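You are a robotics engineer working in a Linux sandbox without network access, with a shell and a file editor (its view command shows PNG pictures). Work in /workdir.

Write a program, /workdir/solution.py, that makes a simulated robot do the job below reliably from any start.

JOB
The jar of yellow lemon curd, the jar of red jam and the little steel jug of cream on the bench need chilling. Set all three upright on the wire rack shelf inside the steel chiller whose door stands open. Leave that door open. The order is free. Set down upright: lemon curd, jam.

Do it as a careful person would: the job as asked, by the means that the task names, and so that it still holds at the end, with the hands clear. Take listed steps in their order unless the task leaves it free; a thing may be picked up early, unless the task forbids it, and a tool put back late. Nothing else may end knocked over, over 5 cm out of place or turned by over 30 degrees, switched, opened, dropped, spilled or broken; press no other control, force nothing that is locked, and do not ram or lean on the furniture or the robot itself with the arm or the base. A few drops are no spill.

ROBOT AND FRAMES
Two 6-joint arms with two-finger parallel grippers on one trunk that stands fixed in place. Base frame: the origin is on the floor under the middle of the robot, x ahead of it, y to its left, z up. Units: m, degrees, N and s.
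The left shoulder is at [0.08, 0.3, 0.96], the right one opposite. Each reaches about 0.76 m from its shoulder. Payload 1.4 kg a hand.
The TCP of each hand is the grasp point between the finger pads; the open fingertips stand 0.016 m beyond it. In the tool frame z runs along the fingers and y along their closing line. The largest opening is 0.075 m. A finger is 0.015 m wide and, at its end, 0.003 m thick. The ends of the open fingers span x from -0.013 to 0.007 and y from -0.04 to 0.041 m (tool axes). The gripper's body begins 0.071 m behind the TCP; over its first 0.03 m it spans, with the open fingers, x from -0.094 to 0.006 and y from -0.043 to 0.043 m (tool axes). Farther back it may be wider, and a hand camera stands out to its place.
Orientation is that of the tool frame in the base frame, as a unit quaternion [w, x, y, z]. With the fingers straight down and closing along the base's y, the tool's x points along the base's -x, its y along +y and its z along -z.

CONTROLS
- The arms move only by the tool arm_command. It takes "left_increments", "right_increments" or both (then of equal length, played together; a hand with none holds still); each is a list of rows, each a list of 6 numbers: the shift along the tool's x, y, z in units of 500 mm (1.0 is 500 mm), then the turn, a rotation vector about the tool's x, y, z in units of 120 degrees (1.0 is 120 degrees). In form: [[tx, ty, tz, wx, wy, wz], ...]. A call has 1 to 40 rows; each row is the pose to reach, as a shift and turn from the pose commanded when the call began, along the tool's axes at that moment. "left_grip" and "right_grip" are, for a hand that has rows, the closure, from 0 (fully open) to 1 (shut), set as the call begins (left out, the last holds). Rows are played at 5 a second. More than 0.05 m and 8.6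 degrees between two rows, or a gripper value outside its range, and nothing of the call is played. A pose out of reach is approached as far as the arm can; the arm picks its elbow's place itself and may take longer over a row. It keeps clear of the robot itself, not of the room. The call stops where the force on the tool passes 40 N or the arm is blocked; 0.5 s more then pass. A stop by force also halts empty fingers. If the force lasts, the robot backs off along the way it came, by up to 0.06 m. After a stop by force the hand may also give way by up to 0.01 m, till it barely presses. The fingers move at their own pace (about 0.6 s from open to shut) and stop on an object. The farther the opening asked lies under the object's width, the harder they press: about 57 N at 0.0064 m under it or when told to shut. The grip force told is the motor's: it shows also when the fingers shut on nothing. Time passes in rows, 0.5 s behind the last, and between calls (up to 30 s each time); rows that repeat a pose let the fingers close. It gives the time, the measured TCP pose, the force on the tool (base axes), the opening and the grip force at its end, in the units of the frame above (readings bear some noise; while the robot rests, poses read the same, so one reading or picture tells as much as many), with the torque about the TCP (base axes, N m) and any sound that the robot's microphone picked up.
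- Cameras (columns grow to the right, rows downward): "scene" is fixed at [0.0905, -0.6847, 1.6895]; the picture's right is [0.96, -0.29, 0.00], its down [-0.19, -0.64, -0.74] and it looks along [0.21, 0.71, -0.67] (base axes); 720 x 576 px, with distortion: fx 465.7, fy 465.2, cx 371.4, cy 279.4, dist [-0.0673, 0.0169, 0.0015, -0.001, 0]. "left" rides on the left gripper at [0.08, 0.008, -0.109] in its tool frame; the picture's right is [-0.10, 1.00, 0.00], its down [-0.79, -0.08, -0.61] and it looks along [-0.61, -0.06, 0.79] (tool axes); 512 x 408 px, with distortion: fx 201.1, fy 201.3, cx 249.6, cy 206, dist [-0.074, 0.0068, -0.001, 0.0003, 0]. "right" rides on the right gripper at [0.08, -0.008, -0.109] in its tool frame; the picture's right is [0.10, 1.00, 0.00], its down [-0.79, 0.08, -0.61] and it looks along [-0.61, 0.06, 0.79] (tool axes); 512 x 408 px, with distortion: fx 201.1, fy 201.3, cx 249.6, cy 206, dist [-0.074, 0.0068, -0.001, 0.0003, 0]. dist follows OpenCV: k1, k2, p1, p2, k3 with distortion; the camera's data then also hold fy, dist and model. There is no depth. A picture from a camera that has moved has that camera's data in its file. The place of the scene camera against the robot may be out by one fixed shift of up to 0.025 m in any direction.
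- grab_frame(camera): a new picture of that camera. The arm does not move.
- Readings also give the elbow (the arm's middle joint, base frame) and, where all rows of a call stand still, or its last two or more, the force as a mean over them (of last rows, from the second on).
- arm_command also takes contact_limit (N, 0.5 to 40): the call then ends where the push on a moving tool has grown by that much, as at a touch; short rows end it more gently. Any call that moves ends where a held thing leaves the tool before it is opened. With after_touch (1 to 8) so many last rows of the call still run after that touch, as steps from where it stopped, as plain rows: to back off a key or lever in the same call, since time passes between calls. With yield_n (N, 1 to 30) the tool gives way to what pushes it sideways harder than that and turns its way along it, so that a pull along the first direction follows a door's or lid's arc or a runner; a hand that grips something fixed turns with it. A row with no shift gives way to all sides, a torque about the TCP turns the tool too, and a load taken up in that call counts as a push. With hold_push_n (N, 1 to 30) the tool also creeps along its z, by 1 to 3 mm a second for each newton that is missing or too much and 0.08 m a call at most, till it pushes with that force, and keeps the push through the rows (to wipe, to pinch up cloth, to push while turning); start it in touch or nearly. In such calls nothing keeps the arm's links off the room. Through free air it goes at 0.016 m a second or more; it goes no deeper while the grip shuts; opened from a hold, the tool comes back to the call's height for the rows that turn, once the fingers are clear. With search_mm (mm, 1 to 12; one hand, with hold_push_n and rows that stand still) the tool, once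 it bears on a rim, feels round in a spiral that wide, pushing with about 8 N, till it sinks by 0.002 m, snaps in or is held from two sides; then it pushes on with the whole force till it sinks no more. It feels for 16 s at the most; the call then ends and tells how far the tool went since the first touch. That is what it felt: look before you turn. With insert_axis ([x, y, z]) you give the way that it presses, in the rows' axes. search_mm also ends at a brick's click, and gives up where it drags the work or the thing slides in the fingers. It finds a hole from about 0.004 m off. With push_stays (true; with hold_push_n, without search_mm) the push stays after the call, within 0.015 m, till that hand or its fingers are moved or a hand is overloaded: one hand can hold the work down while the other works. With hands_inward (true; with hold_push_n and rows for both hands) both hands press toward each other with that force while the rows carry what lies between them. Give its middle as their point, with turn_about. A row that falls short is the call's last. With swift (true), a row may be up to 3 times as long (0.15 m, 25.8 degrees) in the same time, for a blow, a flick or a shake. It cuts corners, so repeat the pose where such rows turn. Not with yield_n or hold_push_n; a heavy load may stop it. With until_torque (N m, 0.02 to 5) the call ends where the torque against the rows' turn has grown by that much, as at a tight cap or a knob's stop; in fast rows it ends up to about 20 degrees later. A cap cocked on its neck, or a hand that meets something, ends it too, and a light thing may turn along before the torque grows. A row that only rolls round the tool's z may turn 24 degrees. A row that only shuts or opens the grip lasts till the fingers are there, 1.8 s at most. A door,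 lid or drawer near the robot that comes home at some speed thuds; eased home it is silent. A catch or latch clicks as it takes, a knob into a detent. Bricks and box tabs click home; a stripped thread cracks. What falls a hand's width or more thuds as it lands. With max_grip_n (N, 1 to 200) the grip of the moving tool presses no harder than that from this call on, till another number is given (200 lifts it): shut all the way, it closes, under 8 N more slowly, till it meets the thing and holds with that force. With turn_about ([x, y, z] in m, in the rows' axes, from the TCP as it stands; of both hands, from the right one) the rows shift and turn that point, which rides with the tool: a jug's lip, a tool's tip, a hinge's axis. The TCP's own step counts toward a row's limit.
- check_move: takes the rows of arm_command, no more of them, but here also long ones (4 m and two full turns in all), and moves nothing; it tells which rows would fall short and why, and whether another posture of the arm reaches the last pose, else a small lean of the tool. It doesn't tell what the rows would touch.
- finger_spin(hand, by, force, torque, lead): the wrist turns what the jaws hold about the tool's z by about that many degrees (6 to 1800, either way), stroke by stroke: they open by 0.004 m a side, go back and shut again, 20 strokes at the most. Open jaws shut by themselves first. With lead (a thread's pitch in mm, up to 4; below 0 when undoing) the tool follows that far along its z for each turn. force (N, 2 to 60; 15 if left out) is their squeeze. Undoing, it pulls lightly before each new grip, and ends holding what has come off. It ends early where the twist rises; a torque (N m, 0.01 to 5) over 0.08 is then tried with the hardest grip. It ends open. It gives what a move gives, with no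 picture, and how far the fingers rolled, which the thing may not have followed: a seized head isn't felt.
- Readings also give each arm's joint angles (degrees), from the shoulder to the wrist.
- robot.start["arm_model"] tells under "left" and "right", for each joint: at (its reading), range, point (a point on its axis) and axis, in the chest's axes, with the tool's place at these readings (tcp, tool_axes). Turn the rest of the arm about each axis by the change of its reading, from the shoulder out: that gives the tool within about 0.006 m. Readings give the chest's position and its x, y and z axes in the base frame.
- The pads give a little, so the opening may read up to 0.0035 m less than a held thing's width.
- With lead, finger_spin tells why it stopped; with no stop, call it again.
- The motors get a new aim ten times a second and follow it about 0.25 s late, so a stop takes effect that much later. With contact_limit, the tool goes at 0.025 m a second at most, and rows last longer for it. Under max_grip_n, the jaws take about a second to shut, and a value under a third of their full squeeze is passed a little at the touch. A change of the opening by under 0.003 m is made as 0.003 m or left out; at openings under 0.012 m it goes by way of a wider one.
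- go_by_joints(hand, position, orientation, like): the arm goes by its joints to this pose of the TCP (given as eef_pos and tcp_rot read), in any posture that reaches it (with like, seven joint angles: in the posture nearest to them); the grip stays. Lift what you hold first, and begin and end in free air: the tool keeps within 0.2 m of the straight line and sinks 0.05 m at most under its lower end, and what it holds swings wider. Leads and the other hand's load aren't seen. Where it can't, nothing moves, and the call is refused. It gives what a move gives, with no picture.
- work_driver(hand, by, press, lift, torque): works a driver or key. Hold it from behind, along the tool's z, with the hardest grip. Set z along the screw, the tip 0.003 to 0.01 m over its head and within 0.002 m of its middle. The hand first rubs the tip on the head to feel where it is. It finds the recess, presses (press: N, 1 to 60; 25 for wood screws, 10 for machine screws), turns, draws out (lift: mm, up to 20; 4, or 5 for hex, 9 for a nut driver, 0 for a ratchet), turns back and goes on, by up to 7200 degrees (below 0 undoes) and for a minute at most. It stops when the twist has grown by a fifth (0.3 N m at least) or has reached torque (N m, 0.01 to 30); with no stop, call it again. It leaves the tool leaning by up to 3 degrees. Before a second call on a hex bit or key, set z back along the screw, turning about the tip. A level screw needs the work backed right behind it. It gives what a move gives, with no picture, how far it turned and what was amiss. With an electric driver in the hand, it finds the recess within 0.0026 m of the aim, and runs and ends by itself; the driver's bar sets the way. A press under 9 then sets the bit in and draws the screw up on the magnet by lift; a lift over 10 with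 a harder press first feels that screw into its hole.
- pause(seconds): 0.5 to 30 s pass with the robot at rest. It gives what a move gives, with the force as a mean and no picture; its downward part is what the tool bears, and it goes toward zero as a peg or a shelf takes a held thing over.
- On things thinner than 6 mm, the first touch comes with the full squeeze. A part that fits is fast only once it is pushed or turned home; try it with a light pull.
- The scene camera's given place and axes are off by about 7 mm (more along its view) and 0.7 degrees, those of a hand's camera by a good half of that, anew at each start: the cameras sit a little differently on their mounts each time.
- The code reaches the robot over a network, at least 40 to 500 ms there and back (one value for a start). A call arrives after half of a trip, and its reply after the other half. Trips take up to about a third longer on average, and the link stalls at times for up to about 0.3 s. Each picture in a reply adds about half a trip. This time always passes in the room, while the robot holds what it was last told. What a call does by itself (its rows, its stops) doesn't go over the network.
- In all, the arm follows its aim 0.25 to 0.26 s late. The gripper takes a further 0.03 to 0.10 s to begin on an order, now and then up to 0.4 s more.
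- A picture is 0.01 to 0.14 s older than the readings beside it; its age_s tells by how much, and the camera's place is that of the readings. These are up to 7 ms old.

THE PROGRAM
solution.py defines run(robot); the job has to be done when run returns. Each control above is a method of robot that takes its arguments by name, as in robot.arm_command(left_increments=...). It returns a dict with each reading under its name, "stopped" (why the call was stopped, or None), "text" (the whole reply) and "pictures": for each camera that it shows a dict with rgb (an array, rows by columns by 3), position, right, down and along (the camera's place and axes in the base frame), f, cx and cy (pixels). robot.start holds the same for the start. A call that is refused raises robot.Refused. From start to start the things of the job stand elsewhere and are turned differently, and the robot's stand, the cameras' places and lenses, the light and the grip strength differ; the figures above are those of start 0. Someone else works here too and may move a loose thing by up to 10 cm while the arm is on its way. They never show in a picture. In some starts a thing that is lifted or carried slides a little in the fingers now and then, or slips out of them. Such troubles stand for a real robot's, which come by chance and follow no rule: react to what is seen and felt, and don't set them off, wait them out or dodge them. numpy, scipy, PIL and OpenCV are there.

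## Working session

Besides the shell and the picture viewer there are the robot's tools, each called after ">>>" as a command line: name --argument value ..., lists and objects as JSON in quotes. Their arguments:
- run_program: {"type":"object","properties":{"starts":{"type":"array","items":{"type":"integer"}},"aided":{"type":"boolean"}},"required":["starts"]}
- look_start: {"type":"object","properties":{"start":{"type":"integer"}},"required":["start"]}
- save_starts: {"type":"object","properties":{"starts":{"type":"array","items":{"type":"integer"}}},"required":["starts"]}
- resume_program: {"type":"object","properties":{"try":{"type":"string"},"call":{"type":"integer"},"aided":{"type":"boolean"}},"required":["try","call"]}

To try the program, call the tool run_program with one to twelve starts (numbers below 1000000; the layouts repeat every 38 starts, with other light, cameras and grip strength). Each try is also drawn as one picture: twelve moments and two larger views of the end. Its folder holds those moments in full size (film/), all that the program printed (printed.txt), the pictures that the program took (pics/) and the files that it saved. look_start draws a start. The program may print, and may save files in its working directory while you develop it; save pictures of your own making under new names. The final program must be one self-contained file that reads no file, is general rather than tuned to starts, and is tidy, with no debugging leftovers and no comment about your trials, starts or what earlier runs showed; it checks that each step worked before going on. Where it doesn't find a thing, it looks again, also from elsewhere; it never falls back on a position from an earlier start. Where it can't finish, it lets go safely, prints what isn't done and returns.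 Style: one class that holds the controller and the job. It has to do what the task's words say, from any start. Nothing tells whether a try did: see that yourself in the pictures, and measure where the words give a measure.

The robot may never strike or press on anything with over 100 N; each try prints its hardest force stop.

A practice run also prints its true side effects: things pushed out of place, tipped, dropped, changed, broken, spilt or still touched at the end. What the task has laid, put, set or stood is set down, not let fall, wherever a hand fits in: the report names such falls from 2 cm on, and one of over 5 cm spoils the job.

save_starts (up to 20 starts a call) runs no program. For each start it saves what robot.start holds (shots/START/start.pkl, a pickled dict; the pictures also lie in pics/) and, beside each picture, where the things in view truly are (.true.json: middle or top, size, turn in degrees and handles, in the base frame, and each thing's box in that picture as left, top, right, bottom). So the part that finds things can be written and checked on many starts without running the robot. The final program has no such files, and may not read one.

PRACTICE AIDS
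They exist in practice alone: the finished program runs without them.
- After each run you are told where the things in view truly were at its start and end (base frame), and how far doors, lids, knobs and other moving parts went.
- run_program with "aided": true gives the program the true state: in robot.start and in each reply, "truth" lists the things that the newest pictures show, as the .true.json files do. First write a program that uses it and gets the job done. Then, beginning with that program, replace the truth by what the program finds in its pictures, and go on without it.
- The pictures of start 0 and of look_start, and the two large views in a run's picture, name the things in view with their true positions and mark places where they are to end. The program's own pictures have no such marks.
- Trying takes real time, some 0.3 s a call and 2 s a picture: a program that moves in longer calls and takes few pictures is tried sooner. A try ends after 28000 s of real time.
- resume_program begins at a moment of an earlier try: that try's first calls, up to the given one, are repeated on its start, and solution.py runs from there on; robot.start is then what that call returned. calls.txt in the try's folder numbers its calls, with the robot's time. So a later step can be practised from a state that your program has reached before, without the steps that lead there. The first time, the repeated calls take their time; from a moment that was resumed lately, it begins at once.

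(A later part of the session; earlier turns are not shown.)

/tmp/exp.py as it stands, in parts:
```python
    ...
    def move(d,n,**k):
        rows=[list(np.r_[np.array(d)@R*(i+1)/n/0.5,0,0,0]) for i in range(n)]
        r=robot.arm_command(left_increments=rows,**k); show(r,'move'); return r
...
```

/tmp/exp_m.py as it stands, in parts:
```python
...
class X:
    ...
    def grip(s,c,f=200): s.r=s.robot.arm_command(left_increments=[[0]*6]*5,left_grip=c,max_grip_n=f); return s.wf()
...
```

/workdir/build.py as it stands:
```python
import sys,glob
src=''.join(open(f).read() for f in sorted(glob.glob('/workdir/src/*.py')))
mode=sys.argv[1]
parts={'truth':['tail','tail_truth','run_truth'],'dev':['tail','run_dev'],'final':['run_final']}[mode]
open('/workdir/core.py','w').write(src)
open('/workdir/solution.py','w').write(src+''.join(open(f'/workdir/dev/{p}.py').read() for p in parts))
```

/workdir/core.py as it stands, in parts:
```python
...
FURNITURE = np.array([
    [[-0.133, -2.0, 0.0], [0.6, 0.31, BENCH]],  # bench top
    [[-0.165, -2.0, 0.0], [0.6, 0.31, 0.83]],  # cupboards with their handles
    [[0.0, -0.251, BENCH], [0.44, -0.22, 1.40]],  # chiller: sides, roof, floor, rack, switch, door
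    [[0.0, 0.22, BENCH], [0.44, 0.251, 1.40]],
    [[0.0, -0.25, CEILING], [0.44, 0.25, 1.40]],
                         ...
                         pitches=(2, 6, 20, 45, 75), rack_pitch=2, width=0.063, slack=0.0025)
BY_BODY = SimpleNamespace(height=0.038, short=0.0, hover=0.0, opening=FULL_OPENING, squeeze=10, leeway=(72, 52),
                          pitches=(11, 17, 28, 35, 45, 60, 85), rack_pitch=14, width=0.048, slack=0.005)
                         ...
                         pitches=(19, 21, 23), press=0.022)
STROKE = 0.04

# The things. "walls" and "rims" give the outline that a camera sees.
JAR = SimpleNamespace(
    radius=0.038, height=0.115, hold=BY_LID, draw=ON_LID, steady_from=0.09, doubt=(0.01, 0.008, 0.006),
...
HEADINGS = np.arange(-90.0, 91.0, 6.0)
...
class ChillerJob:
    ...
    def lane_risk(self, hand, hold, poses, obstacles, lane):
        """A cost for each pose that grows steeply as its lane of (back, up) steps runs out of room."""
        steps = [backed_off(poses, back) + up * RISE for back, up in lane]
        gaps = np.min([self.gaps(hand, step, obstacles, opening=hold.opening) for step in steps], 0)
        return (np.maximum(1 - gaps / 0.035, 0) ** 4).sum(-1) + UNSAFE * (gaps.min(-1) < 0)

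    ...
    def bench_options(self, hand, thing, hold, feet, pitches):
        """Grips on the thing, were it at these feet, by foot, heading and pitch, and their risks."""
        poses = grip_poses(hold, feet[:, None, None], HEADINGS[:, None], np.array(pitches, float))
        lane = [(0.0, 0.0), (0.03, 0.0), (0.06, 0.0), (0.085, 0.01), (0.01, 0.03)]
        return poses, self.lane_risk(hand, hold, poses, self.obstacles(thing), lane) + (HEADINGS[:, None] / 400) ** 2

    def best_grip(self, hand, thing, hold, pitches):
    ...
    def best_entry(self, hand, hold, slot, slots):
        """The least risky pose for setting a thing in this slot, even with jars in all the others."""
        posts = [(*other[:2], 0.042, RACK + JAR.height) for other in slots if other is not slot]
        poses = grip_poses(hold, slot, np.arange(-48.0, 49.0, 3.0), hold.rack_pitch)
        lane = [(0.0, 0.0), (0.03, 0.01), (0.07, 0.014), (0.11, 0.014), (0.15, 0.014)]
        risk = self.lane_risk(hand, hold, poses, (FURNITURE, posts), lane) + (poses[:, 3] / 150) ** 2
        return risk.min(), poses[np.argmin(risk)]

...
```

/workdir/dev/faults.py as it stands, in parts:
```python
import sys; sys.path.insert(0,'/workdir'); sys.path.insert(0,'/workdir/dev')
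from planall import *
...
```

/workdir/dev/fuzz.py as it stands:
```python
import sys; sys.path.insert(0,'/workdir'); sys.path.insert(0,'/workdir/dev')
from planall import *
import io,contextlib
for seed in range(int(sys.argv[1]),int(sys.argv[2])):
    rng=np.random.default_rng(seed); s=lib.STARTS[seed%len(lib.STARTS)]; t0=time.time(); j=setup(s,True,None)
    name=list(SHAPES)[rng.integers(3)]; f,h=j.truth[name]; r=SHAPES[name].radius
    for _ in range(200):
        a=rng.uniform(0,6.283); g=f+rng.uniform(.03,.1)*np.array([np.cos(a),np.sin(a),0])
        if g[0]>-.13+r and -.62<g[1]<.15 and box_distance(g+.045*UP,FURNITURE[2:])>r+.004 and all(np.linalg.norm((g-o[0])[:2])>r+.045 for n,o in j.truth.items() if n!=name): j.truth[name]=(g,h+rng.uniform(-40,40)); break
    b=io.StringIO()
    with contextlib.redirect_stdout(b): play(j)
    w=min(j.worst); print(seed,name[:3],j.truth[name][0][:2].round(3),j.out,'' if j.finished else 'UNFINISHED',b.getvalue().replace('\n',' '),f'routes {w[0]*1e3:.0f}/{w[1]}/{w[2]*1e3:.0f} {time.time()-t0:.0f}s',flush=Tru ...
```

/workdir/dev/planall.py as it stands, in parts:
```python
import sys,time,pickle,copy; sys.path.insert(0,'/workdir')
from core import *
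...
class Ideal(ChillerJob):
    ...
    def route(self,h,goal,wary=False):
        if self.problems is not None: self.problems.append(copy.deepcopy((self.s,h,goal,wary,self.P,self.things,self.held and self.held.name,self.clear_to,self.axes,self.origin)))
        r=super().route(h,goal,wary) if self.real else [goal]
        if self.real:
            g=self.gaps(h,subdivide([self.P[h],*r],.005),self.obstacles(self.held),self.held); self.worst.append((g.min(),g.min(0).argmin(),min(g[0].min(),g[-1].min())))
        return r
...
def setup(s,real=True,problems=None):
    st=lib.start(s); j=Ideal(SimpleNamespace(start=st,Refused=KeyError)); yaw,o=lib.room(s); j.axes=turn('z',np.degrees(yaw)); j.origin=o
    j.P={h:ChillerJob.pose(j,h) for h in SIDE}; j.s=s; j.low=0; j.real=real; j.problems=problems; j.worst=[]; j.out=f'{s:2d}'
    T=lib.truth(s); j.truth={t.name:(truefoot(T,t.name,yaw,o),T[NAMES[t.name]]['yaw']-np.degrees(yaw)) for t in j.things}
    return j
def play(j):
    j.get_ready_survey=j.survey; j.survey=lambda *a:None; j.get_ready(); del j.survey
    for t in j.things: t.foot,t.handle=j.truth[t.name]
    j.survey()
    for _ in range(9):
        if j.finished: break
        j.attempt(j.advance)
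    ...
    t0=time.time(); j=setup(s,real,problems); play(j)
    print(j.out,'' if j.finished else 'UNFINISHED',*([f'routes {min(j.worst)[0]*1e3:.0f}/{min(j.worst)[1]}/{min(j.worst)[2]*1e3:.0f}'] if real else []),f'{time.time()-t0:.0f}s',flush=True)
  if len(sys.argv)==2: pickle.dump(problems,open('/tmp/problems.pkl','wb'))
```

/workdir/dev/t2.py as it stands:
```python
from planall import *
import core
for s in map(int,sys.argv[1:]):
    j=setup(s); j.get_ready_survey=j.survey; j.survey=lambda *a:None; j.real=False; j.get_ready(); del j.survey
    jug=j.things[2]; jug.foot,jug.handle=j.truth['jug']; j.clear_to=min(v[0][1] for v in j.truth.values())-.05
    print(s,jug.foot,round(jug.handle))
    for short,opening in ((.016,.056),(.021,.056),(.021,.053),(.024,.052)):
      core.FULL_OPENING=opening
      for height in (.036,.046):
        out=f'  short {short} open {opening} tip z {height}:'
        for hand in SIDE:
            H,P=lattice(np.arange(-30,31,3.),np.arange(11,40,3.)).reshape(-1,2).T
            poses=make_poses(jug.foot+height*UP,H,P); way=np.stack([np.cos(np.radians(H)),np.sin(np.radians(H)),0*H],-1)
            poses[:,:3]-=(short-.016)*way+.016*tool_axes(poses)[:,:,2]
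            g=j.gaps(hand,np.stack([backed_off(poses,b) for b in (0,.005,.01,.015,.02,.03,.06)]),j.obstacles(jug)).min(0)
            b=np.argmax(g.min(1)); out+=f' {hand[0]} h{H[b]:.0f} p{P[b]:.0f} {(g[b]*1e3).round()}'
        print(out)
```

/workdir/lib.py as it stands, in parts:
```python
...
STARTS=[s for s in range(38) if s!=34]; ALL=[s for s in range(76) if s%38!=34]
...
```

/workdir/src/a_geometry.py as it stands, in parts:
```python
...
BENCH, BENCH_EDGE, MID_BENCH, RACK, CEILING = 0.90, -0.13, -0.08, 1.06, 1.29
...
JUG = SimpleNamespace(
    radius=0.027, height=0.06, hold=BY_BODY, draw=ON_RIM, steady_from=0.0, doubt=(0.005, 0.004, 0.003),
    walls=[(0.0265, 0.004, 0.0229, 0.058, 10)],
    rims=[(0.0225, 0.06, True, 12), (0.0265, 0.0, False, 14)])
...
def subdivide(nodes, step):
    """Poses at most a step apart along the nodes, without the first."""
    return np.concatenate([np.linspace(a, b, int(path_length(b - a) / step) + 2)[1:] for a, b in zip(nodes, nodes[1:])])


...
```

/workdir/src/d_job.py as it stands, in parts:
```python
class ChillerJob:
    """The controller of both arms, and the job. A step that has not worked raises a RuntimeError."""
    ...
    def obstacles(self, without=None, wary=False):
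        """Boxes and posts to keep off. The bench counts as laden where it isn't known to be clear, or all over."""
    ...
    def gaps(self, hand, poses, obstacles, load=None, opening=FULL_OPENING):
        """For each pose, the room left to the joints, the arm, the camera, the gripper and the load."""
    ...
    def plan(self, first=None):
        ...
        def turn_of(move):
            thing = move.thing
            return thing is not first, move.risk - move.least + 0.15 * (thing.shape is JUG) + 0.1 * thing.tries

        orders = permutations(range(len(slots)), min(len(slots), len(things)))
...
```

```bash
cd /workdir && cat > dev/loaded.py <<'E'
import sys; sys.path.insert(0,'/workdir'); sys.path.insert(0,'/workdir/dev')
from planall import *
for s in lib.STARTS[int(sys.argv[1])::int(sys.argv[2])]:
    P=[]; j=setup(s,False,P); play(j); out=j.out
    for (s,h,goal,wary,poses,things,held,clear,axes,origin) in P:
        if not held: continue
        j.P,j.things,j.clear_to=poses,things,clear; j.busy=h; j.held=next(t for t in things if t.name==held); j.hold=j.held.shape.hold; j.real=True
        try: r=ChillerJob.route(j,h,goal,wary)
        except RuntimeError: print(s,held,'NO WAY'); continue
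        path=subdivide([poses[h],*r],.005); G=j.gaps(h,path,j.obstacles(j.held),j.held)
        z=path[:,2]-BENCH-j.hold.height; d=np.linalg.norm(np.diff(path[:,:3],axis=0),axis=1); lat=np.abs(np.diff(path[:,1]))
        print(s,held[:3],h[0],'rack' if goal[2]>RACK else 'RELAY',f'len {d.sum():.2f} high {d[z[1:]>.045].sum():.2f} lathigh {lat[z[1:]>.045].sum():.2f} xmin {path[:,0].min():.3f} ({poses[h][0]:.3f})','gap',(G.min(0)*1e3).round(),'ends',(np.minimum(G[0],G[-1])*1e3).round(),'z',((np.array(r)[:3,2]-BENCH-j.hold.height)*1e3).round(),flush=True)
    if not j.finished: print(out,'UNFINISHED')
E
(python dev/loaded.py 0 2 > /tmp/l0.txt &  python dev/loaded.py 1 2 > /tmp/l1.txt; wait); sort -n /tmp/l0.txt /tmp/l1.txt | sed 's/\. */ /g;s/  */ /g;s/0 \([0-9][0-9]\) /.\1 /g' | cut -c1-150 | head -5; sort -n /tmp/l0.txt /tmp/l1.txt | grep -v "^[0-9]* \(lem\|jam\).*lathigh 0.0[0-4]" | cut -c1-160
```

```text
0 jam l rack len .53 high .47 lathigh .41 xmin -0 076 (-0 050) gap [58 24 33 29 11 ] ends [7.37 48 35 11 ] z [ 28 136 166 ]
0 jug r rack len .22 high .13 lathigh .00 xmin -0 075 (-0 064) gap [74 52 26 4.25 ] ends [74 52 26 4.25 ] z [26 26 25 ]
0 lem r rack len .17 high .14 lathigh .04 xmin -0 082 (-0 084) gap [98 34 37 28 27 ] ends [98 55 38 28 27 ] z [ 36 115 141 ]
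1 jam l rack len .39 high .38 lathigh .33 xmin -0 070 (-0 050) gap [55 85 51 42 11 ] ends [ 99 106 51 42 11 ] z [ 80 127 141 ]
1 jug l rack len .47 high .14 lathigh .03 xmin -0 079 (-0 079) gap [ 66 135 55 52 25 ] ends [ 66 142 58 57 25 ] z [28 28 29 ]
0 jam l rack len 0.53 high 0.47 lathigh 0.41 xmin -0.076 (-0.050) gap [58. 24. 33. 29. 11.] ends [70. 37. 48. 35. 11.] z [ 28. 136. 166.]
0 jug r rack len 0.22 high 0.13 lathigh 0.00 xmin -0.075 (-0.064) gap [74. 52. 26. 40. 25.] ends [74. 52. 26. 40. 25.] z [26. 26. 25.]
1 jam l rack len 0.39 high 0.38 lathigh 0.33 xmin -0.070 (-0.050) gap [55. 85. 51. 42. 11.] ends [ 99. 106.  51.  42.  11.] z [ 80. 127. 141.]
1 jug l rack len 0.47 high 0.14 lathigh 0.03 xmin -0.079 (-0.079) gap [ 66. 135.  55.  52.  25.] ends [ 66. 142.  58.  57.  25.] z [28. 28. 29.]
2 jam l rack len 0.61 high 0.44 lathigh 0.25 xmin -0.072 (-0.063) gap [55. 24. 32. 35. 13.] ends [114.  24.  47.  49.  13.] z [139.  28.  25.]
2 jug l rack len 0.30 high 0.13 lathigh 0.01 xmin -0.087 (-0.090) gap [55. 55. 48. 50. 25.] ends [93. 55. 70. 57. 25.] z [25. 25. 30.]
3 jam l rack len 0.74 high 0.45 lathigh 0.30 xmin -0.077 (-0.050) gap [99. 64. 51. 35. 14.] ends [106.  64.  51.  35.  14.] z [120.  27.  28.]
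3 jug l rack len 0.46 high 0.14 lathigh 0.04 xmin -0.096 (-0.100) gap [109. 134.  56.  53.  25.] ends [125. 164.  77.  57.  25.] z [27. 26. 27.]
4 jam r rack len 0.25 high 0.24 lathigh 0.19 xmin -0.072 (-0.067) gap [82. 69. 35. 28. 14.] ends [83. 69. 35. 28. 14.] z [110. 160. 171.]
4 jug r rack len 0.19 high 0.14 lathigh 0.00 xmin -0.078 (-0.069) gap [74. 52. 29. 43. 25.] ends [74. 52. 29. 43. 25.] z [25. 27. 32.]
5 jam r rack len 0.26 high 0.25 lathigh 0.20 xmin -0.068 (-0.066) gap [78. 69. 33. 28. 14.] ends [78. 69. 33. 28. 14.] z [ 95. 111. 129.]
5 jug l RELAY len 0.06 high 0.00 lathigh 0.00 xmin -0.080 (-0.079) gap [94. 29. 66. 37. 25.] ends [94. 44. 66. 38. 25.] z [28. 28. 25.]
5 jug r rack len 0.19 high 0.14 lathigh 0.03 xmin -0.080 (-0.080) gap [74. 52. 28. 47. 26.] ends [74. 52. 28. 53. 26.] z [27. 26. 28.]
6 jug l RELAY len 0.11 high 0.00 lathigh 0.00 xmin -0.080 (-0.062) gap [138.  47.  67.  31.  25.] ends [145.  47.  67.  32.  25.] z [27. 25. 28.]
6 jug l rack len 0.39 high 0.14 lathigh 0.04 xmin -0.079 (-0.080) gap [52. 53. 48. 50. 25.] ends [135.  58.  53.  57.  25.] z [28. 28. 27.]
7 jam l rack len 0.53 high 0.51 lathigh 0.48 xmin -0.076 (-0.053) gap [124.  64.  53.  35.  14.] ends [124.  64.  53.  35.  14.] z [ 94. 161. 166.]
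7 jug l rack len 0.23 high 0.13 lathigh 0.02 xmin -0.075 (-0.058) gap [ 62. 113.  30.  34.  21.] ends [ 62. 113.  30.  34.  21.] z [27. 25. 29.]
8 jam l rack len 0.54 high 0.53 lathigh 0.44 xmin -0.079 (-0.080) gap [62. 26. 27. 27. 10.] ends [126.  37.  36.  35.  10.] z [120. 173. 173.]
8 jug r rack len 0.22 high 0.13 lathigh 0.00 xmin -0.081 (-0.082) gap [74. 52. 21. 48. 25.] ends [74. 52. 21. 54. 25.] z [27. 29. 90.]
9 jam l rack len 0.18 high 0.15 lathigh 0.07 xmin -0.067 (-0.052) gap [129.  75.  52.  39.  13.] ends [129.  75.  52.  39.  13.] z [ 43.  90. 121.]
9 jug l rack len 0.21 high 0.14 lathigh 0.02 xmin -0.078 (-0.069) gap [75. 71. 45. 46. 25.] ends [75. 74. 45. 46. 25.] z [25. 28. 28.]
10 jam l rack len 0.63 high 0.57 lathigh 0.55 xmin -0.092 (-0.093) gap [43. 38. 62. 35. 15.] ends [147.  38.  62.  35.  15.] z [ 82. 108. 146.]
10 jug l rack len 0.24 high 0.14 lathigh 0.03 xmin -0.075 (-0.071) gap [107. 122.  50.  51.  25.] ends [125. 122.  50.  51.  26.] z [28. 25. 26.]
11 jam l rack len 0.52 high 0.50 lathigh 0.46 xmin -0.078 (-0.077) gap [107.  64.  61.  35.  12.] ends [119.  64.  61.  35.  12.] z [ 75. 142. 170.]
11 jug l rack len 0.26 high 0.13 lathigh 0.00 xmin -0.078 (-0.071) gap [115. 141.  22.  44.  25.] ends [146. 143.  22.  44.  25.] z [27. 25. 27.]
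12 jam l rack len 0.47 high 0.44 lathigh 0.41 xmin -0.075 (-0.054) gap [138.  63.  53.  35.  14.] ends [149.  63.  53.  35.  14.] z [ 78. 154. 170.]
12 jug l rack len 0.20 high 0.13 lathigh 0.01 xmin -0.075 (-0.058) gap [ 95. 103.  21.  35.  21.] ends [ 95. 103.  21.  35.  21.] z [26. 29. 25.]
13 jug r rack len 0.20 high 0.13 lathigh 0.01 xmin -0.079 (-0.075) gap [74. 52. 28. 49. 25.] ends [74. 52. 28. 49. 25.] z [27. 25. 32.]
14 jam l rack len 0.75 high 0.46 lathigh 0.32 xmin -0.078 (-0.068) gap [103.  64.  49.  35.  14.] ends [119.  64.  53.  35.  14.] z [128.  28.  27.]
14 jug l rack len 0.36 high 0.14 lathigh 0.02 xmin -0.076 (-0.050) gap [115. 142.  28.  38.  22.] ends [185. 145.  28.  38.  22.] z [27. 28. 28.]
15 jam r rack len 0.44 high 0.41 lathigh 0.38 xmin -0.084 (-0.085) gap [77. 88. 68. 45. 14.] ends [77. 88. 68. 72. 14.] z [ 82. 126. 171.]
15 jug l rack len 0.61 high 0.14 lathigh 0.04 xmin -0.086 (-0.087) gap [75. 28. 44. 42. 25.] ends [134.  38.  60.  42.  25.] z [28. 28. 26.]
16 jam l rack len 0.21 high 0.19 lathigh 0.13 xmin -0.076 (-0.066) gap [117. 144.  53.  49.  12.] ends [117. 144.  53.  51.  12.] z [ 75. 119. 134.]
16 jug l rack len 0.26 high 0.14 lathigh 0.03 xmin -0.079 (-0.074) gap [120. 151.  33.  45.  25.] ends [123. 151.  33.  48.  25.] z [28. 25. 28.]
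17 jam l rack len 0.75 high 0.51 lathigh 0.37 xmin -0.075 (-0.050) gap [49. 51. 39. 35. 14.] ends [90. 62. 51. 35. 14.] z [130.  27.  25.]
17 jug l rack len 0.47 high 0.14 lathigh 0.03 xmin -0.072 (-0.050) gap [46. 45. 42. 44. 20.] ends [118. 144.  42.  44.  20.] z [28. 27. 27.]
18 jam l rack len 0.20 high 0.17 lathigh 0.10 xmin -0.094 (-0.097) gap [109. 114.  66.  56.  12.] ends [121. 114.  75.  76.  12.] z [ 42.  97. 120.]
18 jug l rack len 0.24 high 0.13 lathigh 0.02 xmin -0.078 (-0.079) gap [76. 87. 37. 47. 25.] ends [ 94. 112.  37.  52.  25.] z [28. 26. 33.]
19 jam l rack len 0.20 high 0.18 lathigh 0.13 xmin -0.084 (-0.085) gap [130. 174.  63.  54.  14.] ends [130. 174.  67.  68.  14.] z [ 98. 133. 158.]
19 jug l rack len 0.30 high 0.14 lathigh 0.01 xmin -0.086 (-0.088) gap [120.  97.  26.  44.  25.] ends [121. 143.  26.  56.  25.] z [28. 26. 26.]
20 jam r rack len 0.38 high 0.36 lathigh 0.32 xmin -0.075 (-0.050) gap [ 92. 108.  50.  43.  13.] ends [ 92. 108.  50.  43.  13.] z [ 80. 143. 150.]
20 jug l rack len 0.56 high 0.14 lathigh 0.04 xmin -0.076 (-0.055) gap [76. 32. 36. 42. 23.] ends [112.  38.  36.  42.  23.] z [26. 27. 27.]
21 jam l rack len 0.31 high 0.29 lathigh 0.20 xmin -0.063 (-0.050) gap [42. 25. 51. 33. 13.] ends [42. 53. 51. 40. 13.] z [ 96. 126. 106.]
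21 jug l RELAY len 0.11 high 0.00 lathigh 0.00 xmin -0.084 (-0.088) gap [111.  88.  63.  30.  20.] ends [111.  93.  63.  30.  20.] z [25. 26. 25.]
21 jug l rack len 0.24 high 0.14 lathigh 0.03 xmin -0.073 (-0.060) gap [39. 70. 40. 43. 21.] ends [60. 70. 40. 43. 21.] z [25. 27. 27.]
22 jam l rack len 0.73 high 0.46 lathigh 0.30 xmin -0.079 (-0.065) gap [71. 26. 47. 35. 14.] ends [79. 38. 47. 35. 14.] z [124.  27.  27.]
22 jug r rack len 0.30 high 0.14 lathigh 0.03 xmin -0.080 (-0.050) gap [115. 127.  37.  39.  22.] ends [116. 129.  37.  39.  22.] z [28. 25. 28.]
23 jam l rack len 0.76 high 0.61 lathigh 0.52 xmin -0.090 (-0.091) gap [105.  64.  45.  35.  13.] ends [111.  64.  65.  35.  13.] z [112.  25. 122.]
23 jug l rack len 0.55 high 0.14 lathigh 0.02 xmin -0.080 (-0.050) gap [ 59. 123.  39.  39.  21.] ends [ 59. 123.  39.  39.  21.] z [28. 27. 28.]
24 jam l rack len 0.76 high 0.70 lathigh 0.54 xmin -0.083 (-0.084) gap [71. 30. 51. 32. 13.] ends [127.  34.  51.  35.  13.] z [136. 152.  29.]
24 jug l rack len 0.45 high 0.14 lathigh 0.05 xmin -0.082 (-0.083) gap [91. 70. 38. 42. 25.] ends [163.  74.  41.  56.  25.] z [26. 28. 93.]
25 jam l rack len 0.73 high 0.15 lathigh 0.05 xmin -0.080 (-0.080) gap [67. 42. 54. 35. 25.] ends [116.  42.  54.  35.  25.] z [27. 26. 28.]
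25 jug l rack len 0.53 high 0.14 lathigh 0.05 xmin -0.072 (-0.067) gap [79. 80. 37. 42. 25.] ends [136.  80.  52.  42.  25.] z [26. 25. 29.]
26 jam l rack len 0.36 high 0.29 lathigh 0.24 xmin -0.090 (-0.092) gap [84. 24. 53. 48. 14.] ends [84. 24. 71. 74. 14.] z [ 30.  82. 176.]
26 jug l rack len 0.18 high 0.14 lathigh 0.03 xmin -0.073 (-0.050) gap [101.  55.  42.  35.  13.] ends [120.  55.  42.  35.  13.] z [25. 25. 33.]
27 jam r rack len 0.41 high 0.40 lathigh 0.36 xmin -0.073 (-0.064) gap [54. 82. 58. 47. 14.] ends [73. 82. 58. 47. 14.] z [ 79. 143. 165.]
27 jug l rack len 0.51 high 0.14 lathigh 0.03 xmin -0.080 (-0.080) gap [51. 51. 41. 51. 25.] ends [143.  58.  41.  57.  25.] z [27. 28. 30.]
27 jug r RELAY len 0.07 high 0.00 lathigh 0.00 xmin -0.080 (-0.050) gap [106. 104.  53.  38.  22.] ends [106. 104.  53.  38.  22.] z [27. 28. 25.]
28 jam l rack len 0.80 high 0.48 lathigh 0.29 xmin -0.076 (-0.055) gap [80. 55. 49. 35. 12.] ends [117.  55.  49.  35.  12.] z [133.  28.  28.]
28 jug l rack len 0.49 high 0.14 lathigh 0.05 xmin -0.076 (-0.050) gap [93. 95. 43. 45. 21.] ends [107. 101.  43.  45.  21.] z [25. 29. 30.]
29 jam r rack len 0.37 high 0.35 lathigh 0.32 xmin -0.075 (-0.050) gap [ 91. 106.  50.  43.  15.] ends [ 91. 106.  50.  43.  15.] z [ 94. 131. 130.]
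29 jug l rack len 0.53 high 0.14 lathigh 0.04 xmin -0.078 (-0.077) gap [77. 32. 42. 42. 25.] ends [152.  38.  51.  42.  25.] z [28. 29. 28.]
30 jam r rack len 0.54 high 0.46 lathigh 0.35 xmin -0.079 (-0.054) gap [70. 79. 45. 39. 12.] ends [70. 79. 52. 39. 12.] z [ 81. 110.  26.]
30 jug l rack len 0.55 high 0.14 lathigh 0.03 xmin -0.078 (-0.050) gap [50. 46. 27. 35. 19.] ends [143.  46.  27.  35.  19.] z [27. 26. 28.]
31 jam l rack len 0.19 high 0.17 lathigh 0.10 xmin -0.069 (-0.050) gap [136. 171.  52.  35.  10.] ends [153. 171.  52.  35.  10.] z [ 66.  96. 126.]
31 jug l rack len 0.23 high 0.14 lathigh 0.03 xmin -0.075 (-0.067) gap [101. 123.  51.  51.  25.] ends [109. 135.  51.  51.  26.] z [29. 25. 29.]
32 jam l rack len 0.22 high 0.17 lathigh 0.10 xmin -0.096 (-0.099) gap [ 98. 118.  62.  57.  14.] ends [ 98. 118.  76.  78.  14.] z [ 25. 106. 130.]
32 jug l rack len 0.23 high 0.14 lathigh 0.04 xmin -0.071 (-0.050) gap [116. 123.  28.  30.  13.] ends [142. 123.  28.  30.  13.] z [28. 25. 29.]
33 jam l rack len 0.66 high 0.14 lathigh 0.05 xmin -0.085 (-0.065) gap [103.  63.  50.  35.  14.] ends [125.  63.  50.  35.  15.] z [25. 27. 25.]
33 jug l rack len 0.42 high 0.14 lathigh 0.03 xmin -0.080 (-0.050) gap [108. 132.  43.  41.  24.] ends [154. 151.  43.  41.  24.] z [28. 28. 26.]
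35 jug l rack len 0.55 high 0.14 lathigh 0.03 xmin -0.079 (-0.080) gap [60. 39. 37. 47. 25.] ends [60. 39. 40. 57. 25.] z [28. 28. 27.]
35 jug r RELAY len 0.05 high 0.00 lathigh 0.00 xmin -0.085 (-0.089) gap [98. 39. 45. 36. 25.] ends [103.  49.  49.  48.  25.] z [25. 27. 25.]
36 jam l rack len 0.37 high 0.36 lathigh 0.27 xmin -0.078 (-0.078) gap [33. 24. 62. 38. 13.] ends [88. 24. 62. 62. 13.] z [119. 174. 176.]
36 jug l rack len 0.17 high 0.13 lathigh 0.01 xmin -0.079 (-0.080) gap [111.  54.  51.  50.  25.] ends [111.  55.  54.  57.  25.] z [25. 25. 25.]
37 jam l rack len 0.75 high 0.41 lathigh 0.27 xmin -0.080 (-0.073) gap [66. 36. 50. 35. 14.] ends [141.  55.  50.  35.  14.] z [119.  26.  27.]
37 jug l RELAY len 0.08 high 0.00 lathigh 0.00 xmin -0.080 (-0.050) gap [87. 95. 57. 33. 22.] ends [87. 95. 57. 33. 22.] z [28. 27. 26.]
37 jug l rack len 0.47 high 0.14 lathigh 0.03 xmin -0.080 (-0.080) gap [71. 80. 41. 55. 25.] ends [145. 135.  41.  57.  25.] z [27. 26. 30.]
```

```bash
cd /workdir && python - <<'E'
from dev.sub import *
sub(D,'''            thing = move.thing
            return thing is not first, move.risk - move.least + 0.15 * (thing.shape is JUG) + 0.1 * thing.tries
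''','''            low, high = sorted([move.grip[1], move.target[1]])
            in_the_way = sum(low < thing.foot[1] < high for thing in things if thing is not move.thing)
            return move.thing is not first, move.risk - move.least + 0.1 * (in_the_way + move.thing.tries)
''')
E
python build.py dev; (python dev/planall.py quick $(seq 0 18) > /tmp/p0.txt & python dev/planall.py quick $(seq 19 33) 35 36 37 > /tmp/p1.txt; wait); cat /tmp/p0.txt /tmp/p1.txt | cut -c1-210
```

```text
 0 | lem r 0.15 h48 p6 g20 y0.00 h15 g19 | jug r 0.06 h36 p17 g21 y-0.12 h0 g30 | jam l 0.04 h0 p6 g22 y0.13 h3 g33  1s
 1 | lem l 0.01 h0 p2 g43 y0.13 h3 g33 | jug l 0.02 h12 p17 g22 y0.00 h0 g30 | jam l 0.03 h0 p6 g21 y-0.12 h0 g31  1s
 2 | lem l 0.01 h0 p6 g38 y0.13 h3 g33 | jug l 0.01 h-30 p17 g28 y-0.12 h0 g31 | jam l 0.03 h-12 p2 g32 y0.00 h-12 g23  1s
 3 | lem l 0.00 h0 p2 g51 y-0.12 h0 g31 | jug l 0.00 h0 p11 g32 y0.00 h0 g30 | jam l 0.03 h0 p6 g21 y0.13 h3 g33  1s
 4 | lem l 0.09 h-24 p6 g25 y0.13 h3 g33 | jam r 0.10 h24 p6 g32 y0.00 h15 g19 | jug r 0.10 h36 p17 g25 y-0.12 h0 g30  1s
 5 | lem l 0.10 h-24 p6 g22 y0.13 h3 g33 | jam r 0.10 h24 p6 g31 y0.00 h15 g19 | jug r 0.33 h66 p45 g26 RELAYy-0.12 h24 g26 | jug r 0.01 h42 p17 g27 y-0.12 h0 g30  5s
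 6 | lem l 0.01 h0 p2 g40 y0.13 h3 g33 | jam r 0.01 h-6 p6 g44 y-0.12 h3 g28 | jug l 1.46 DRAW h-12 p23 g[[164, 57, 13, 3]] | jug l 0.65 DRAW h6 p23 g[[108, 89, 19, 28]] | jug l 0.41 h-54 p45 g15 RELAYy-0.28 h-
 7 | lem l 0.01 h6 p6 g25 y0.00 h0 g33 | jam l 0.01 h0 p6 g35 y0.13 h3 g33 | jug l 0.07 h36 p17 g24 y-0.12 h0 g30  1s
 8 | lem r 0.10 h36 p6 g37 y0.00 h15 g19 | jam r 0.06 h36 p6 g30 y-0.12 h0 g31 | jug l 0.36 h-72 p45 g26 RELAYy-0.24 h-12 g26 | jug l 0.04 h-30 p11 g21 y0.13 h3 g27  5s
 9 | jam l 0.00 h0 p6 g34 y-0.12 h0 g31 | lem l 0.01 h0 p6 g26 y0.13 h3 g33 | jug l 0.01 h30 p17 g31 y0.00 h0 g30  1s
10 | lem l 0.00 h0 p6 g33 y0.00 h0 g33 | jug l 0.00 h-12 p11 g32 y-0.12 h0 g30 | jam l 0.01 h-24 p2 g46 y0.13 h3 g33  1s
11 | lem l 0.02 h6 p6 g22 y0.00 h0 g33 | jam l 0.01 h0 p2 g48 y0.13 h3 g33 | jug l 0.16 h-42 p17 g18 y-0.12 h0 g30  1s
12 | lem l 0.01 h6 p6 g26 y0.00 h0 g33 | jam l 0.01 h0 p6 g36 y0.13 h3 g33 | jug l 0.31 h42 p17 g16 y-0.12 h0 g30  5s
13 | lem l 0.07 h-30 p6 g26 y0.13 h3 g33 | jug r 0.03 h36 p11 g26 y-0.12 h0 g31 | jam l 1.10 DRAW h0 p2 g[[94, 79, 18, 8]] | jam r 0.75 DRAW h0 p2 g[[106, 110, 18, 27]] | jam r 0.66 h6 p20 g9 RELAYy-0.28 h0 g44
14 | lem l 0.00 h0 p6 g41 y0.00 h0 g33 | jam l 0.01 h-6 p2 g40 y0.13 h3 g33 | jug l 0.48 h-24 p17 g18 y-0.12 h0 g30  6s
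15 | lem l 0.03 h0 p6 g30 y0.00 h-12 g33 | jug l 0.01 h-18 p11 g32 y0.13 h3 g27 | jam r 0.01 h6 p6 g60 y-0.12 h3 g29  1s
16 | lem l 0.01 h0 p2 g38 y0.13 h3 g33 | jug l 0.05 h-36 p17 g31 y0.00 h0 g30 | jam l 0.00 h0 p2 g39 y-0.12 h0 g31  1s
17 | lem l 0.02 h6 p6 g23 y-0.12 h0 g31 | jug l 0.00 h0 p17 g31 y0.00 h0 g30 | jam l 0.10 h0 p6 g17 y0.13 h3 g33  1s
18 | lem l 0.01 h0 p6 g38 y0.13 h3 g33 | jam l 0.00 h0 p2 g52 y-0.12 h0 g31 | jug l 0.01 h-36 p17 g31 y0.00 h0 g30  1s
19 | lem l 0.01 h0 p2 g52 y0.13 h3 g33 | jug l 0.09 h-48 p17 g23 y0.00 h0 g30 | jam l 0.00 h0 p2 g58 y-0.12 h0 g31  1s
20 | lem l 0.03 h0 p6 g37 y0.00 h-12 g33 | jug l 0.01 h-6 p11 g30 y0.13 h3 g27 | jam r 0.07 h0 p6 g18 y-0.12 h3 g29  1s
21 | lem l 0.01 h12 p6 g59 y0.13 h3 g33 | jam l 0.11 h6 p6 g18 y-0.12 h0 g31 | jug l 0.30 h-18 p45 g26 RELAYy-0.12 h-24 g26 | jug l 0.00 h-12 p11 g31 y0.00 h0 g30  5s
22 | lem l 0.03 h0 p2 g60 y0.00 h-12 g33 | jam l 0.01 h-30 p6 g27 y0.13 h3 g33 | jug r 0.04 h12 p17 g24 y-0.12 h6 g26  1s
23 | lem l 0.00 h0 p2 g59 y-0.12 h0 g31 | jam l 0.01 h-18 p2 g55 y0.13 h3 g33 | jug l 0.01 h18 p17 g29 y0.00 h0 g30  1s
24 | lem l 0.02 h-6 p6 g23 y-0.12 h0 g31 | jug l 0.01 h-36 p17 g31 y0.00 h0 g30 | jam l 0.01 h-30 p2 g37 y0.13 h3 g33  1s
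25 | lem l 0.00 h0 p2 g67 y-0.12 h0 g31 | jug l 0.01 h-12 p17 g25 y0.00 h0 g30 | jam r 0.27 h0 p20 g29 RELAYy-0.52 h0 g64 | jam l 0.01 h-30 p6 g40 y0.13 h3 g33  6s
26 | lem l 0.03 h-12 p6 g21 y0.13 h3 g33 | jam l 0.03 h0 p2 g60 y0.00 h-12 g23 | jug l 0.11 h12 p17 g18 y-0.12 h0 g30  1s
27 | lem l 0.01 h0 p2 g40 y0.13 h3 g33 | jam r 0.01 h-18 p6 g42 y-0.12 h3 g28 | jug r 1.27 h-24 p28 g5 RELAYy-0.40 h6 g29 | jug l 0.01 h-30 p11 g32 y0.00 h0 g30  7s
28 | lem l 0.00 h0 p2 g66 y-0.12 h0 g31 | jam l 0.01 h-18 p6 g29 y0.13 h3 g33 | jug l 0.01 h0 p17 g25 y0.00 h0 g30  1s
29 | lem l 0.03 h0 p2 g33 y0.00 h-12 g33 | jug l 0.01 h-18 p11 g32 y0.13 h3 g27 | jam r 0.04 h0 p6 g21 y-0.12 h3 g29  1s
30 | lem l 0.01 h6 p6 g28 y0.13 h3 g33 | jam r 0.01 h-18 p6 g33 y-0.12 h3 g28 | jug l 0.21 h-24 p17 g16 y0.00 h0 g30  1s
31 | jam l 0.00 h0 p6 g33 y-0.12 h0 g31 | jug l 0.00 h6 p11 g32 y0.00 h0 g6 | lem l 0.02 h6 p6 g23 y0.13 h3 g33  1s
32 | lem l 0.01 h0 p2 g66 y0.13 h3 g33 | jam l 0.00 h0 p2 g60 y-0.12 h0 g31 | jug l 0.86 h30 p17 g6 y0.00 h0 g30  4s
33 | lem l 0.00 h0 p2 g40 y-0.12 h0 g31 | jam l 0.01 h0 p2 g38 y0.13 h3 g33 | jug l 1.32 DRAW h6 p21 g[[188, 61, 9, 7]] | jug l 0.20 h6 p17 g15 y0.00 h0 g30  6s
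35 | lem l 0.02 h0 p6 g24 y-0.12 h0 g31 | jug r 0.43 h-60 p35 g28 RELAYy-0.44 h-6 g28 | jug l 0.01 h-30 p11 g32 y0.00 h0 g30 | jam r 0.30 h0 p20 g22 RELAYy-0.44 h0 g52 | jam l 0.01 h-24 p6 g29 y0.13 h3 g33  11s
36 | lem l 0.01 h-12 p6 g33 y0.13 h3 g33 | jug l 0.01 h-18 p11 g30 y-0.12 h0 g31 | jam l 0.03 h0 p2 g51 y0.00 h-12 g23  1s
37 | lem l 0.00 h0 p6 g34 y-0.12 h0 g31 | jam l 0.01 h-18 p2 g38 y0.13 h3 g33 | jug l 2.11 h-30 p35 g4 RELAYy-0.36 h6 g28 | jug l 0.01 h-30 p11 g32 y0.00 h0 g30  6s
```

```bash
cd /workdir && python - <<'E'
from dev.sub import *
sub(A,'''height=0.038, short=0.0,''','''height=0.038, short=0.003,''')
sub(A,'''STROKE = 0.04
''','''STROKE = 0.04
BENCH_LANE = [(0.0, 0.0), (0.03, 0.0), (0.06, 0.0), (0.085, 0.01), (0.01, 0.03)]
RACK_LANE = [(0.0, 0.0), (0.03, 0.01), (0.07, 0.014), (0.11, 0.014), (0.15, 0.014)]
''')
sub(D,'''        lane = [(0.0, 0.0), (0.03, 0.0), (0.06, 0.0), (0.085, 0.01), (0.01, 0.03)]
        return poses, self.lane_risk(hand, hold, poses, self.obstacles(thing), lane) + (HEADINGS[:, None] / 400) ** 2
''','''        risks = self.lane_risk(hand, hold, poses, self.obstacles(thing), BENCH_LANE)
        return poses, risks + (HEADINGS[:, None] / 400) ** 2
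''')
sub(D,'''        lane = [(0.0, 0.0), (0.03, 0.01), (0.07, 0.014), (0.11, 0.014), (0.15, 0.014)]
        risk = self.lane_risk(hand, hold, poses, (FURNITURE, posts), lane) + (poses[:, 3] / 150) ** 2
''','''        risk = self.lane_risk(hand, hold, poses, (FURNITURE, posts), RACK_LANE) + (poses[:, 3] / 150) ** 2
''')
sub(D,'''            return move.thing is not first, move.risk - move.least + 0.1 * (in_the_way + move.thing.tries)
''','''            crowding = self.lane_risk(move.hand, move.hold, move.target[None], self.obstacles(move.thing), RACK_LANE)[0]
            return move.thing is not first, move.risk - move.least + crowding + 0.1 * (in_the_way + move.thing.tries)
''')
E
python build.py dev; awk 'length>120' core.py; (python dev/planall.py quick $(seq 0 18) > /tmp/p0.txt & python dev/planall.py quick $(seq 19 33) 35 36 37 > /tmp/p1.txt; wait); cat /tmp/p0.txt /tmp/p1.txt | sed 's/ h[-0-9]* p[0-9]*//g; s/ h[-0-9]* g/ g/g' | cut -c1-200
```

```text
 0 | jug r 0.06 g23 y-0.12 g31 | lem r 0.15 g20 y0.00 g19 | jam l 0.04 g22 y0.13 g33  2s
 1 | lem l 0.00 g43 y-0.12 g31 | jug l 0.02 g22 y0.00 g31 | jam l 0.04 g21 y0.13 g33  1s
 2 | lem l 0.01 g38 y0.13 g33 | jug l 0.01 g28 y-0.12 g31 | jam l 0.03 g32 y0.00 g23  1s
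 3 | lem l 0.00 g51 y-0.12 g31 | jug l 0.00 g32 y0.00 g31 | jam l 0.03 g21 y0.13 g33  1s
 4 | lem l 0.09 g25 y0.13 g33 | jam r 0.10 g32 y0.00 g19 | jug r 0.10 g23 y-0.12 g31  1s
 5 | lem l 0.10 g22 y0.13 g33 | jam r 0.10 g31 y0.00 g19 | jug r 0.33 g26 RELAYy-0.12 g28 | jug r 0.02 g25 y-0.12 g31  6s
 6 | lem l 0.01 g40 y0.13 g33 | jam r 0.01 g44 y-0.12 g28 | jug l 1.46 DRAW g[[164, 57, 13, 3]] | jug l 0.65 DRAW g[[108, 89, 19, 28]] | jug l 0.39 g12 y0.00 g31  21s
 7 | lem l 0.01 g25 y0.00 g33 | jam l 0.01 g35 y0.13 g33 | jug l 0.06 g26 y-0.12 g31  1s
 8 | lem r 0.10 g37 y0.00 g19 | jam r 0.06 g30 y-0.12 g31 | jug l 0.36 g28 RELAYy-0.24 g28 | jug l 0.04 g23 y0.12 g28  5s
 9 | jam l 0.00 g34 y-0.12 g31 | lem l 0.01 g26 y0.13 g33 | jug l 0.01 g31 y0.00 g31  1s
10 | lem l 0.00 g33 y0.00 g33 | jug l 0.00 g32 y-0.12 g31 | jam l 0.01 g46 y0.13 g33  1s
11 | lem l 0.02 g22 y0.00 g33 | jam l 0.01 g48 y0.13 g33 | jug l 0.13 g20 y-0.12 g31  1s
12 | lem l 0.01 g26 y0.13 g33 | jam l 0.00 g36 y-0.12 g31 | jug l 0.26 g18 y0.00 g31  1s
13 | lem l 0.07 g26 y0.13 g33 | jug r 0.02 g24 y-0.12 g31 | jam l 1.10 DRAW g[[94, 79, 18, 8]] | jam r 0.75 DRAW g[[106, 110, 18, 27]] | jam r 0.66 g9 RELAYy-0.28 g44 | jam r 0.10 g33 y0.00 g19  10s
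14 | lem l 0.01 g41 y0.13 g33 | jam l 0.00 g40 y-0.12 g31 | jug l 0.40 g13 y0.00 g31  8s
15 | lem l 0.03 g30 y0.00 g33 | jug l 0.01 g32 y0.12 g28 | jam r 0.01 g60 y-0.12 g29  2s
16 | lem l 0.01 g38 y0.13 g33 | jug l 0.04 g23 y0.00 g31 | jam l 0.00 g39 y-0.12 g31  1s
17 | lem l 0.02 g23 y-0.12 g31 | jug l 0.00 g31 y0.00 g31 | jam l 0.10 g17 y0.13 g33  1s
18 | jam l 0.00 g52 y-0.12 g31 | lem l 0.01 g38 y0.13 g33 | jug l 0.01 g31 y0.00 g31  1s
19 | lem l 0.01 g52 y0.13 g33 | jug l 0.09 g25 y0.00 g31 | jam l 0.00 g58 y-0.12 g31  2s
20 | lem l 0.03 g37 y0.00 g33 | jug l 0.01 g31 y0.12 g28 | jam r 0.07 g18 y-0.12 g29  2s
21 | lem l 0.01 g59 y0.13 g33 | jam l 0.11 g18 y-0.12 g31 | jug l 0.29 g27 RELAYy-0.08 g26 | jug l 0.00 g31 y0.00 g31  7s
22 | lem l 0.03 g60 y0.00 g33 | jam l 0.01 g27 y0.13 g33 | jug r 0.03 g27 y-0.13 g24  1s
23 | lem l 0.00 g59 y-0.12 g31 | jam l 0.01 g55 y0.13 g33 | jug l 0.01 g31 y0.00 g31  1s
24 | lem l 0.02 g23 y-0.12 g31 | jug l 0.01 g31 y0.00 g31 | jam l 0.01 g37 y0.13 g33  1s
25 | lem l 0.00 g67 y-0.12 g31 | jug l 0.01 g27 y0.00 g31 | jam r 0.27 g29 RELAYy-0.52 g64 | jam l 0.01 g40 y0.13 g33  7s
26 | lem l 0.03 g21 y0.13 g33 | jug l 0.08 g21 y-0.12 g31 | jam l 0.03 g60 y0.00 g23  1s
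27 | lem l 0.01 g40 y0.13 g33 | jam r 0.01 g42 y-0.12 g28 | jug r 1.07 g8 RELAYy-0.40 g30 | jug l 0.01 g32 y0.00 g31  9s
28 | lem l 0.00 g66 y-0.12 g31 | jam l 0.01 g29 y0.13 g33 | jug l 0.00 g28 y0.00 g31  1s
29 | lem l 0.03 g33 y0.00 g33 | jug l 0.01 g32 y0.12 g28 | jam r 0.04 g21 y-0.12 g29  2s
30 | lem l 0.01 g28 y0.13 g33 | jug l 0.15 g19 y0.00 g31 | jam r 0.01 g33 y-0.12 g28  2s
31 | jam l 0.00 g33 y-0.12 g31 | lem l 0.02 g23 y0.13 g33 | jug l 0.00 g32 y0.00 g31  2s
32 | jam l 0.00 g60 y-0.12 g31 | lem l 0.01 g66 y0.13 g33 | jug l 0.65 g9 y0.00 g31  6s
33 | lem l 0.00 g40 y-0.12 g31 | jam l 0.01 g38 y0.13 g33 | jug l 1.32 DRAW g[[188, 61, 9, 7]] | jug l 0.10 g18 y0.00 g31  6s
35 | lem l 0.02 g24 y-0.12 g31 | jug l 0.45 g15 y0.00 g31 | jam r 0.30 g22 RELAYy-0.44 g52 | jam l 0.01 g29 y0.13 g33  11s
36 | jug l 0.01 g31 y-0.12 g31 | lem l 0.01 g33 y0.13 g33 | jam l 0.03 g51 y0.00 g23  1s
37 | lem l 0.00 g34 y-0.12 g31 | jam l 0.01 g38 y0.13 g33 | jug l 1.66 g2 RELAYy-0.36 g29 | jug l 0.01 g32 y0.00 g31  7s
```

```bash
cd /workdir && (timeout 560 python dev/fuzz.py 0 19 > /tmp/f0.txt & timeout 560 python dev/fuzz.py 19 37 > /tmp/f1.txt; wait); cat /tmp/f0.txt /tmp/f1.txt | wc -l; cat /tmp/f0.txt /tmp/f1.txt | grep "UNFIN\|Trouble" | cut -c1-400; cat /tmp/f0.txt /tmp/f1.txt | grep -o "routes .*" | tr '\n' ' '
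```

```text
37
routes -6/4/-6 17s routes 14/4/14 9s routes 14/4/14 10s routes 14/4/14 10s routes 11/4/11 15s routes 14/4/14 13s routes 7/2/7 29s routes 8/4/13 15s routes 14/4/14 17s routes 14/4/14 10s routes 7/4/7 16s routes 13/4/13 11s routes 14/4/14 9s routes 12/3/12 24s routes 14/4/14 15s routes 14/4/14 10s routes 14/4/14 11s routes 4/4/4 10s routes 3/4/3 8s routes 14/4/14 8s routes 14/4/14 11s routes 10/0/10 20s routes 15/4/15 10s routes 14/4/14 9s routes 13/4/13 22s routes 2/4/2 9s routes 4/4/4 12s routes 7/2/7 19s routes 14/4/14 13s routes 15/4/15 12s routes 15/4/15 13s routes 14/4/14 12s routes 12/4/12 14s routes 15/4/15 9s routes 14/4/14 27s routes 14/4/14 8s routes 15/4/15 16s 
```

```bash
cd /workdir && ls && wc -l src/*.py solution.py && cat build.py
```

```text
ba.pkl
ba.py
ba2.pkl
ba2.py
build.py
core.py
crop.py
detect.py
dev
fitroom.py
hv.py
kin.py
lib.py
m2.py
m3.py
m4.py
m5.py
motion.py
ov.py
pics
runs
sheet.py
shots
solution.py
src
start0
t1.py
t2.py
t3.py
tab.py
vision.py
   208 src/a_geometry.py
   198 src/b_vision.py
   169 src/c_things.py
   647 src/d_job.py
  1315 solution.py
  2537 total
import sys,glob
src=''.join(open(f).read() for f in sorted(glob.glob('/workdir/src/*.py')))
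mode=sys.argv[1]
parts={'truth':['tail','tail_truth','run_truth'],'dev':['tail','run_dev'],'final':['run_final']}[mode]
open('/workdir/core.py','w').write(src)
open('/workdir/solution.py','w').write(src+''.join(open(f'/workdir/dev/{p}.py').read() for p in parts))
```

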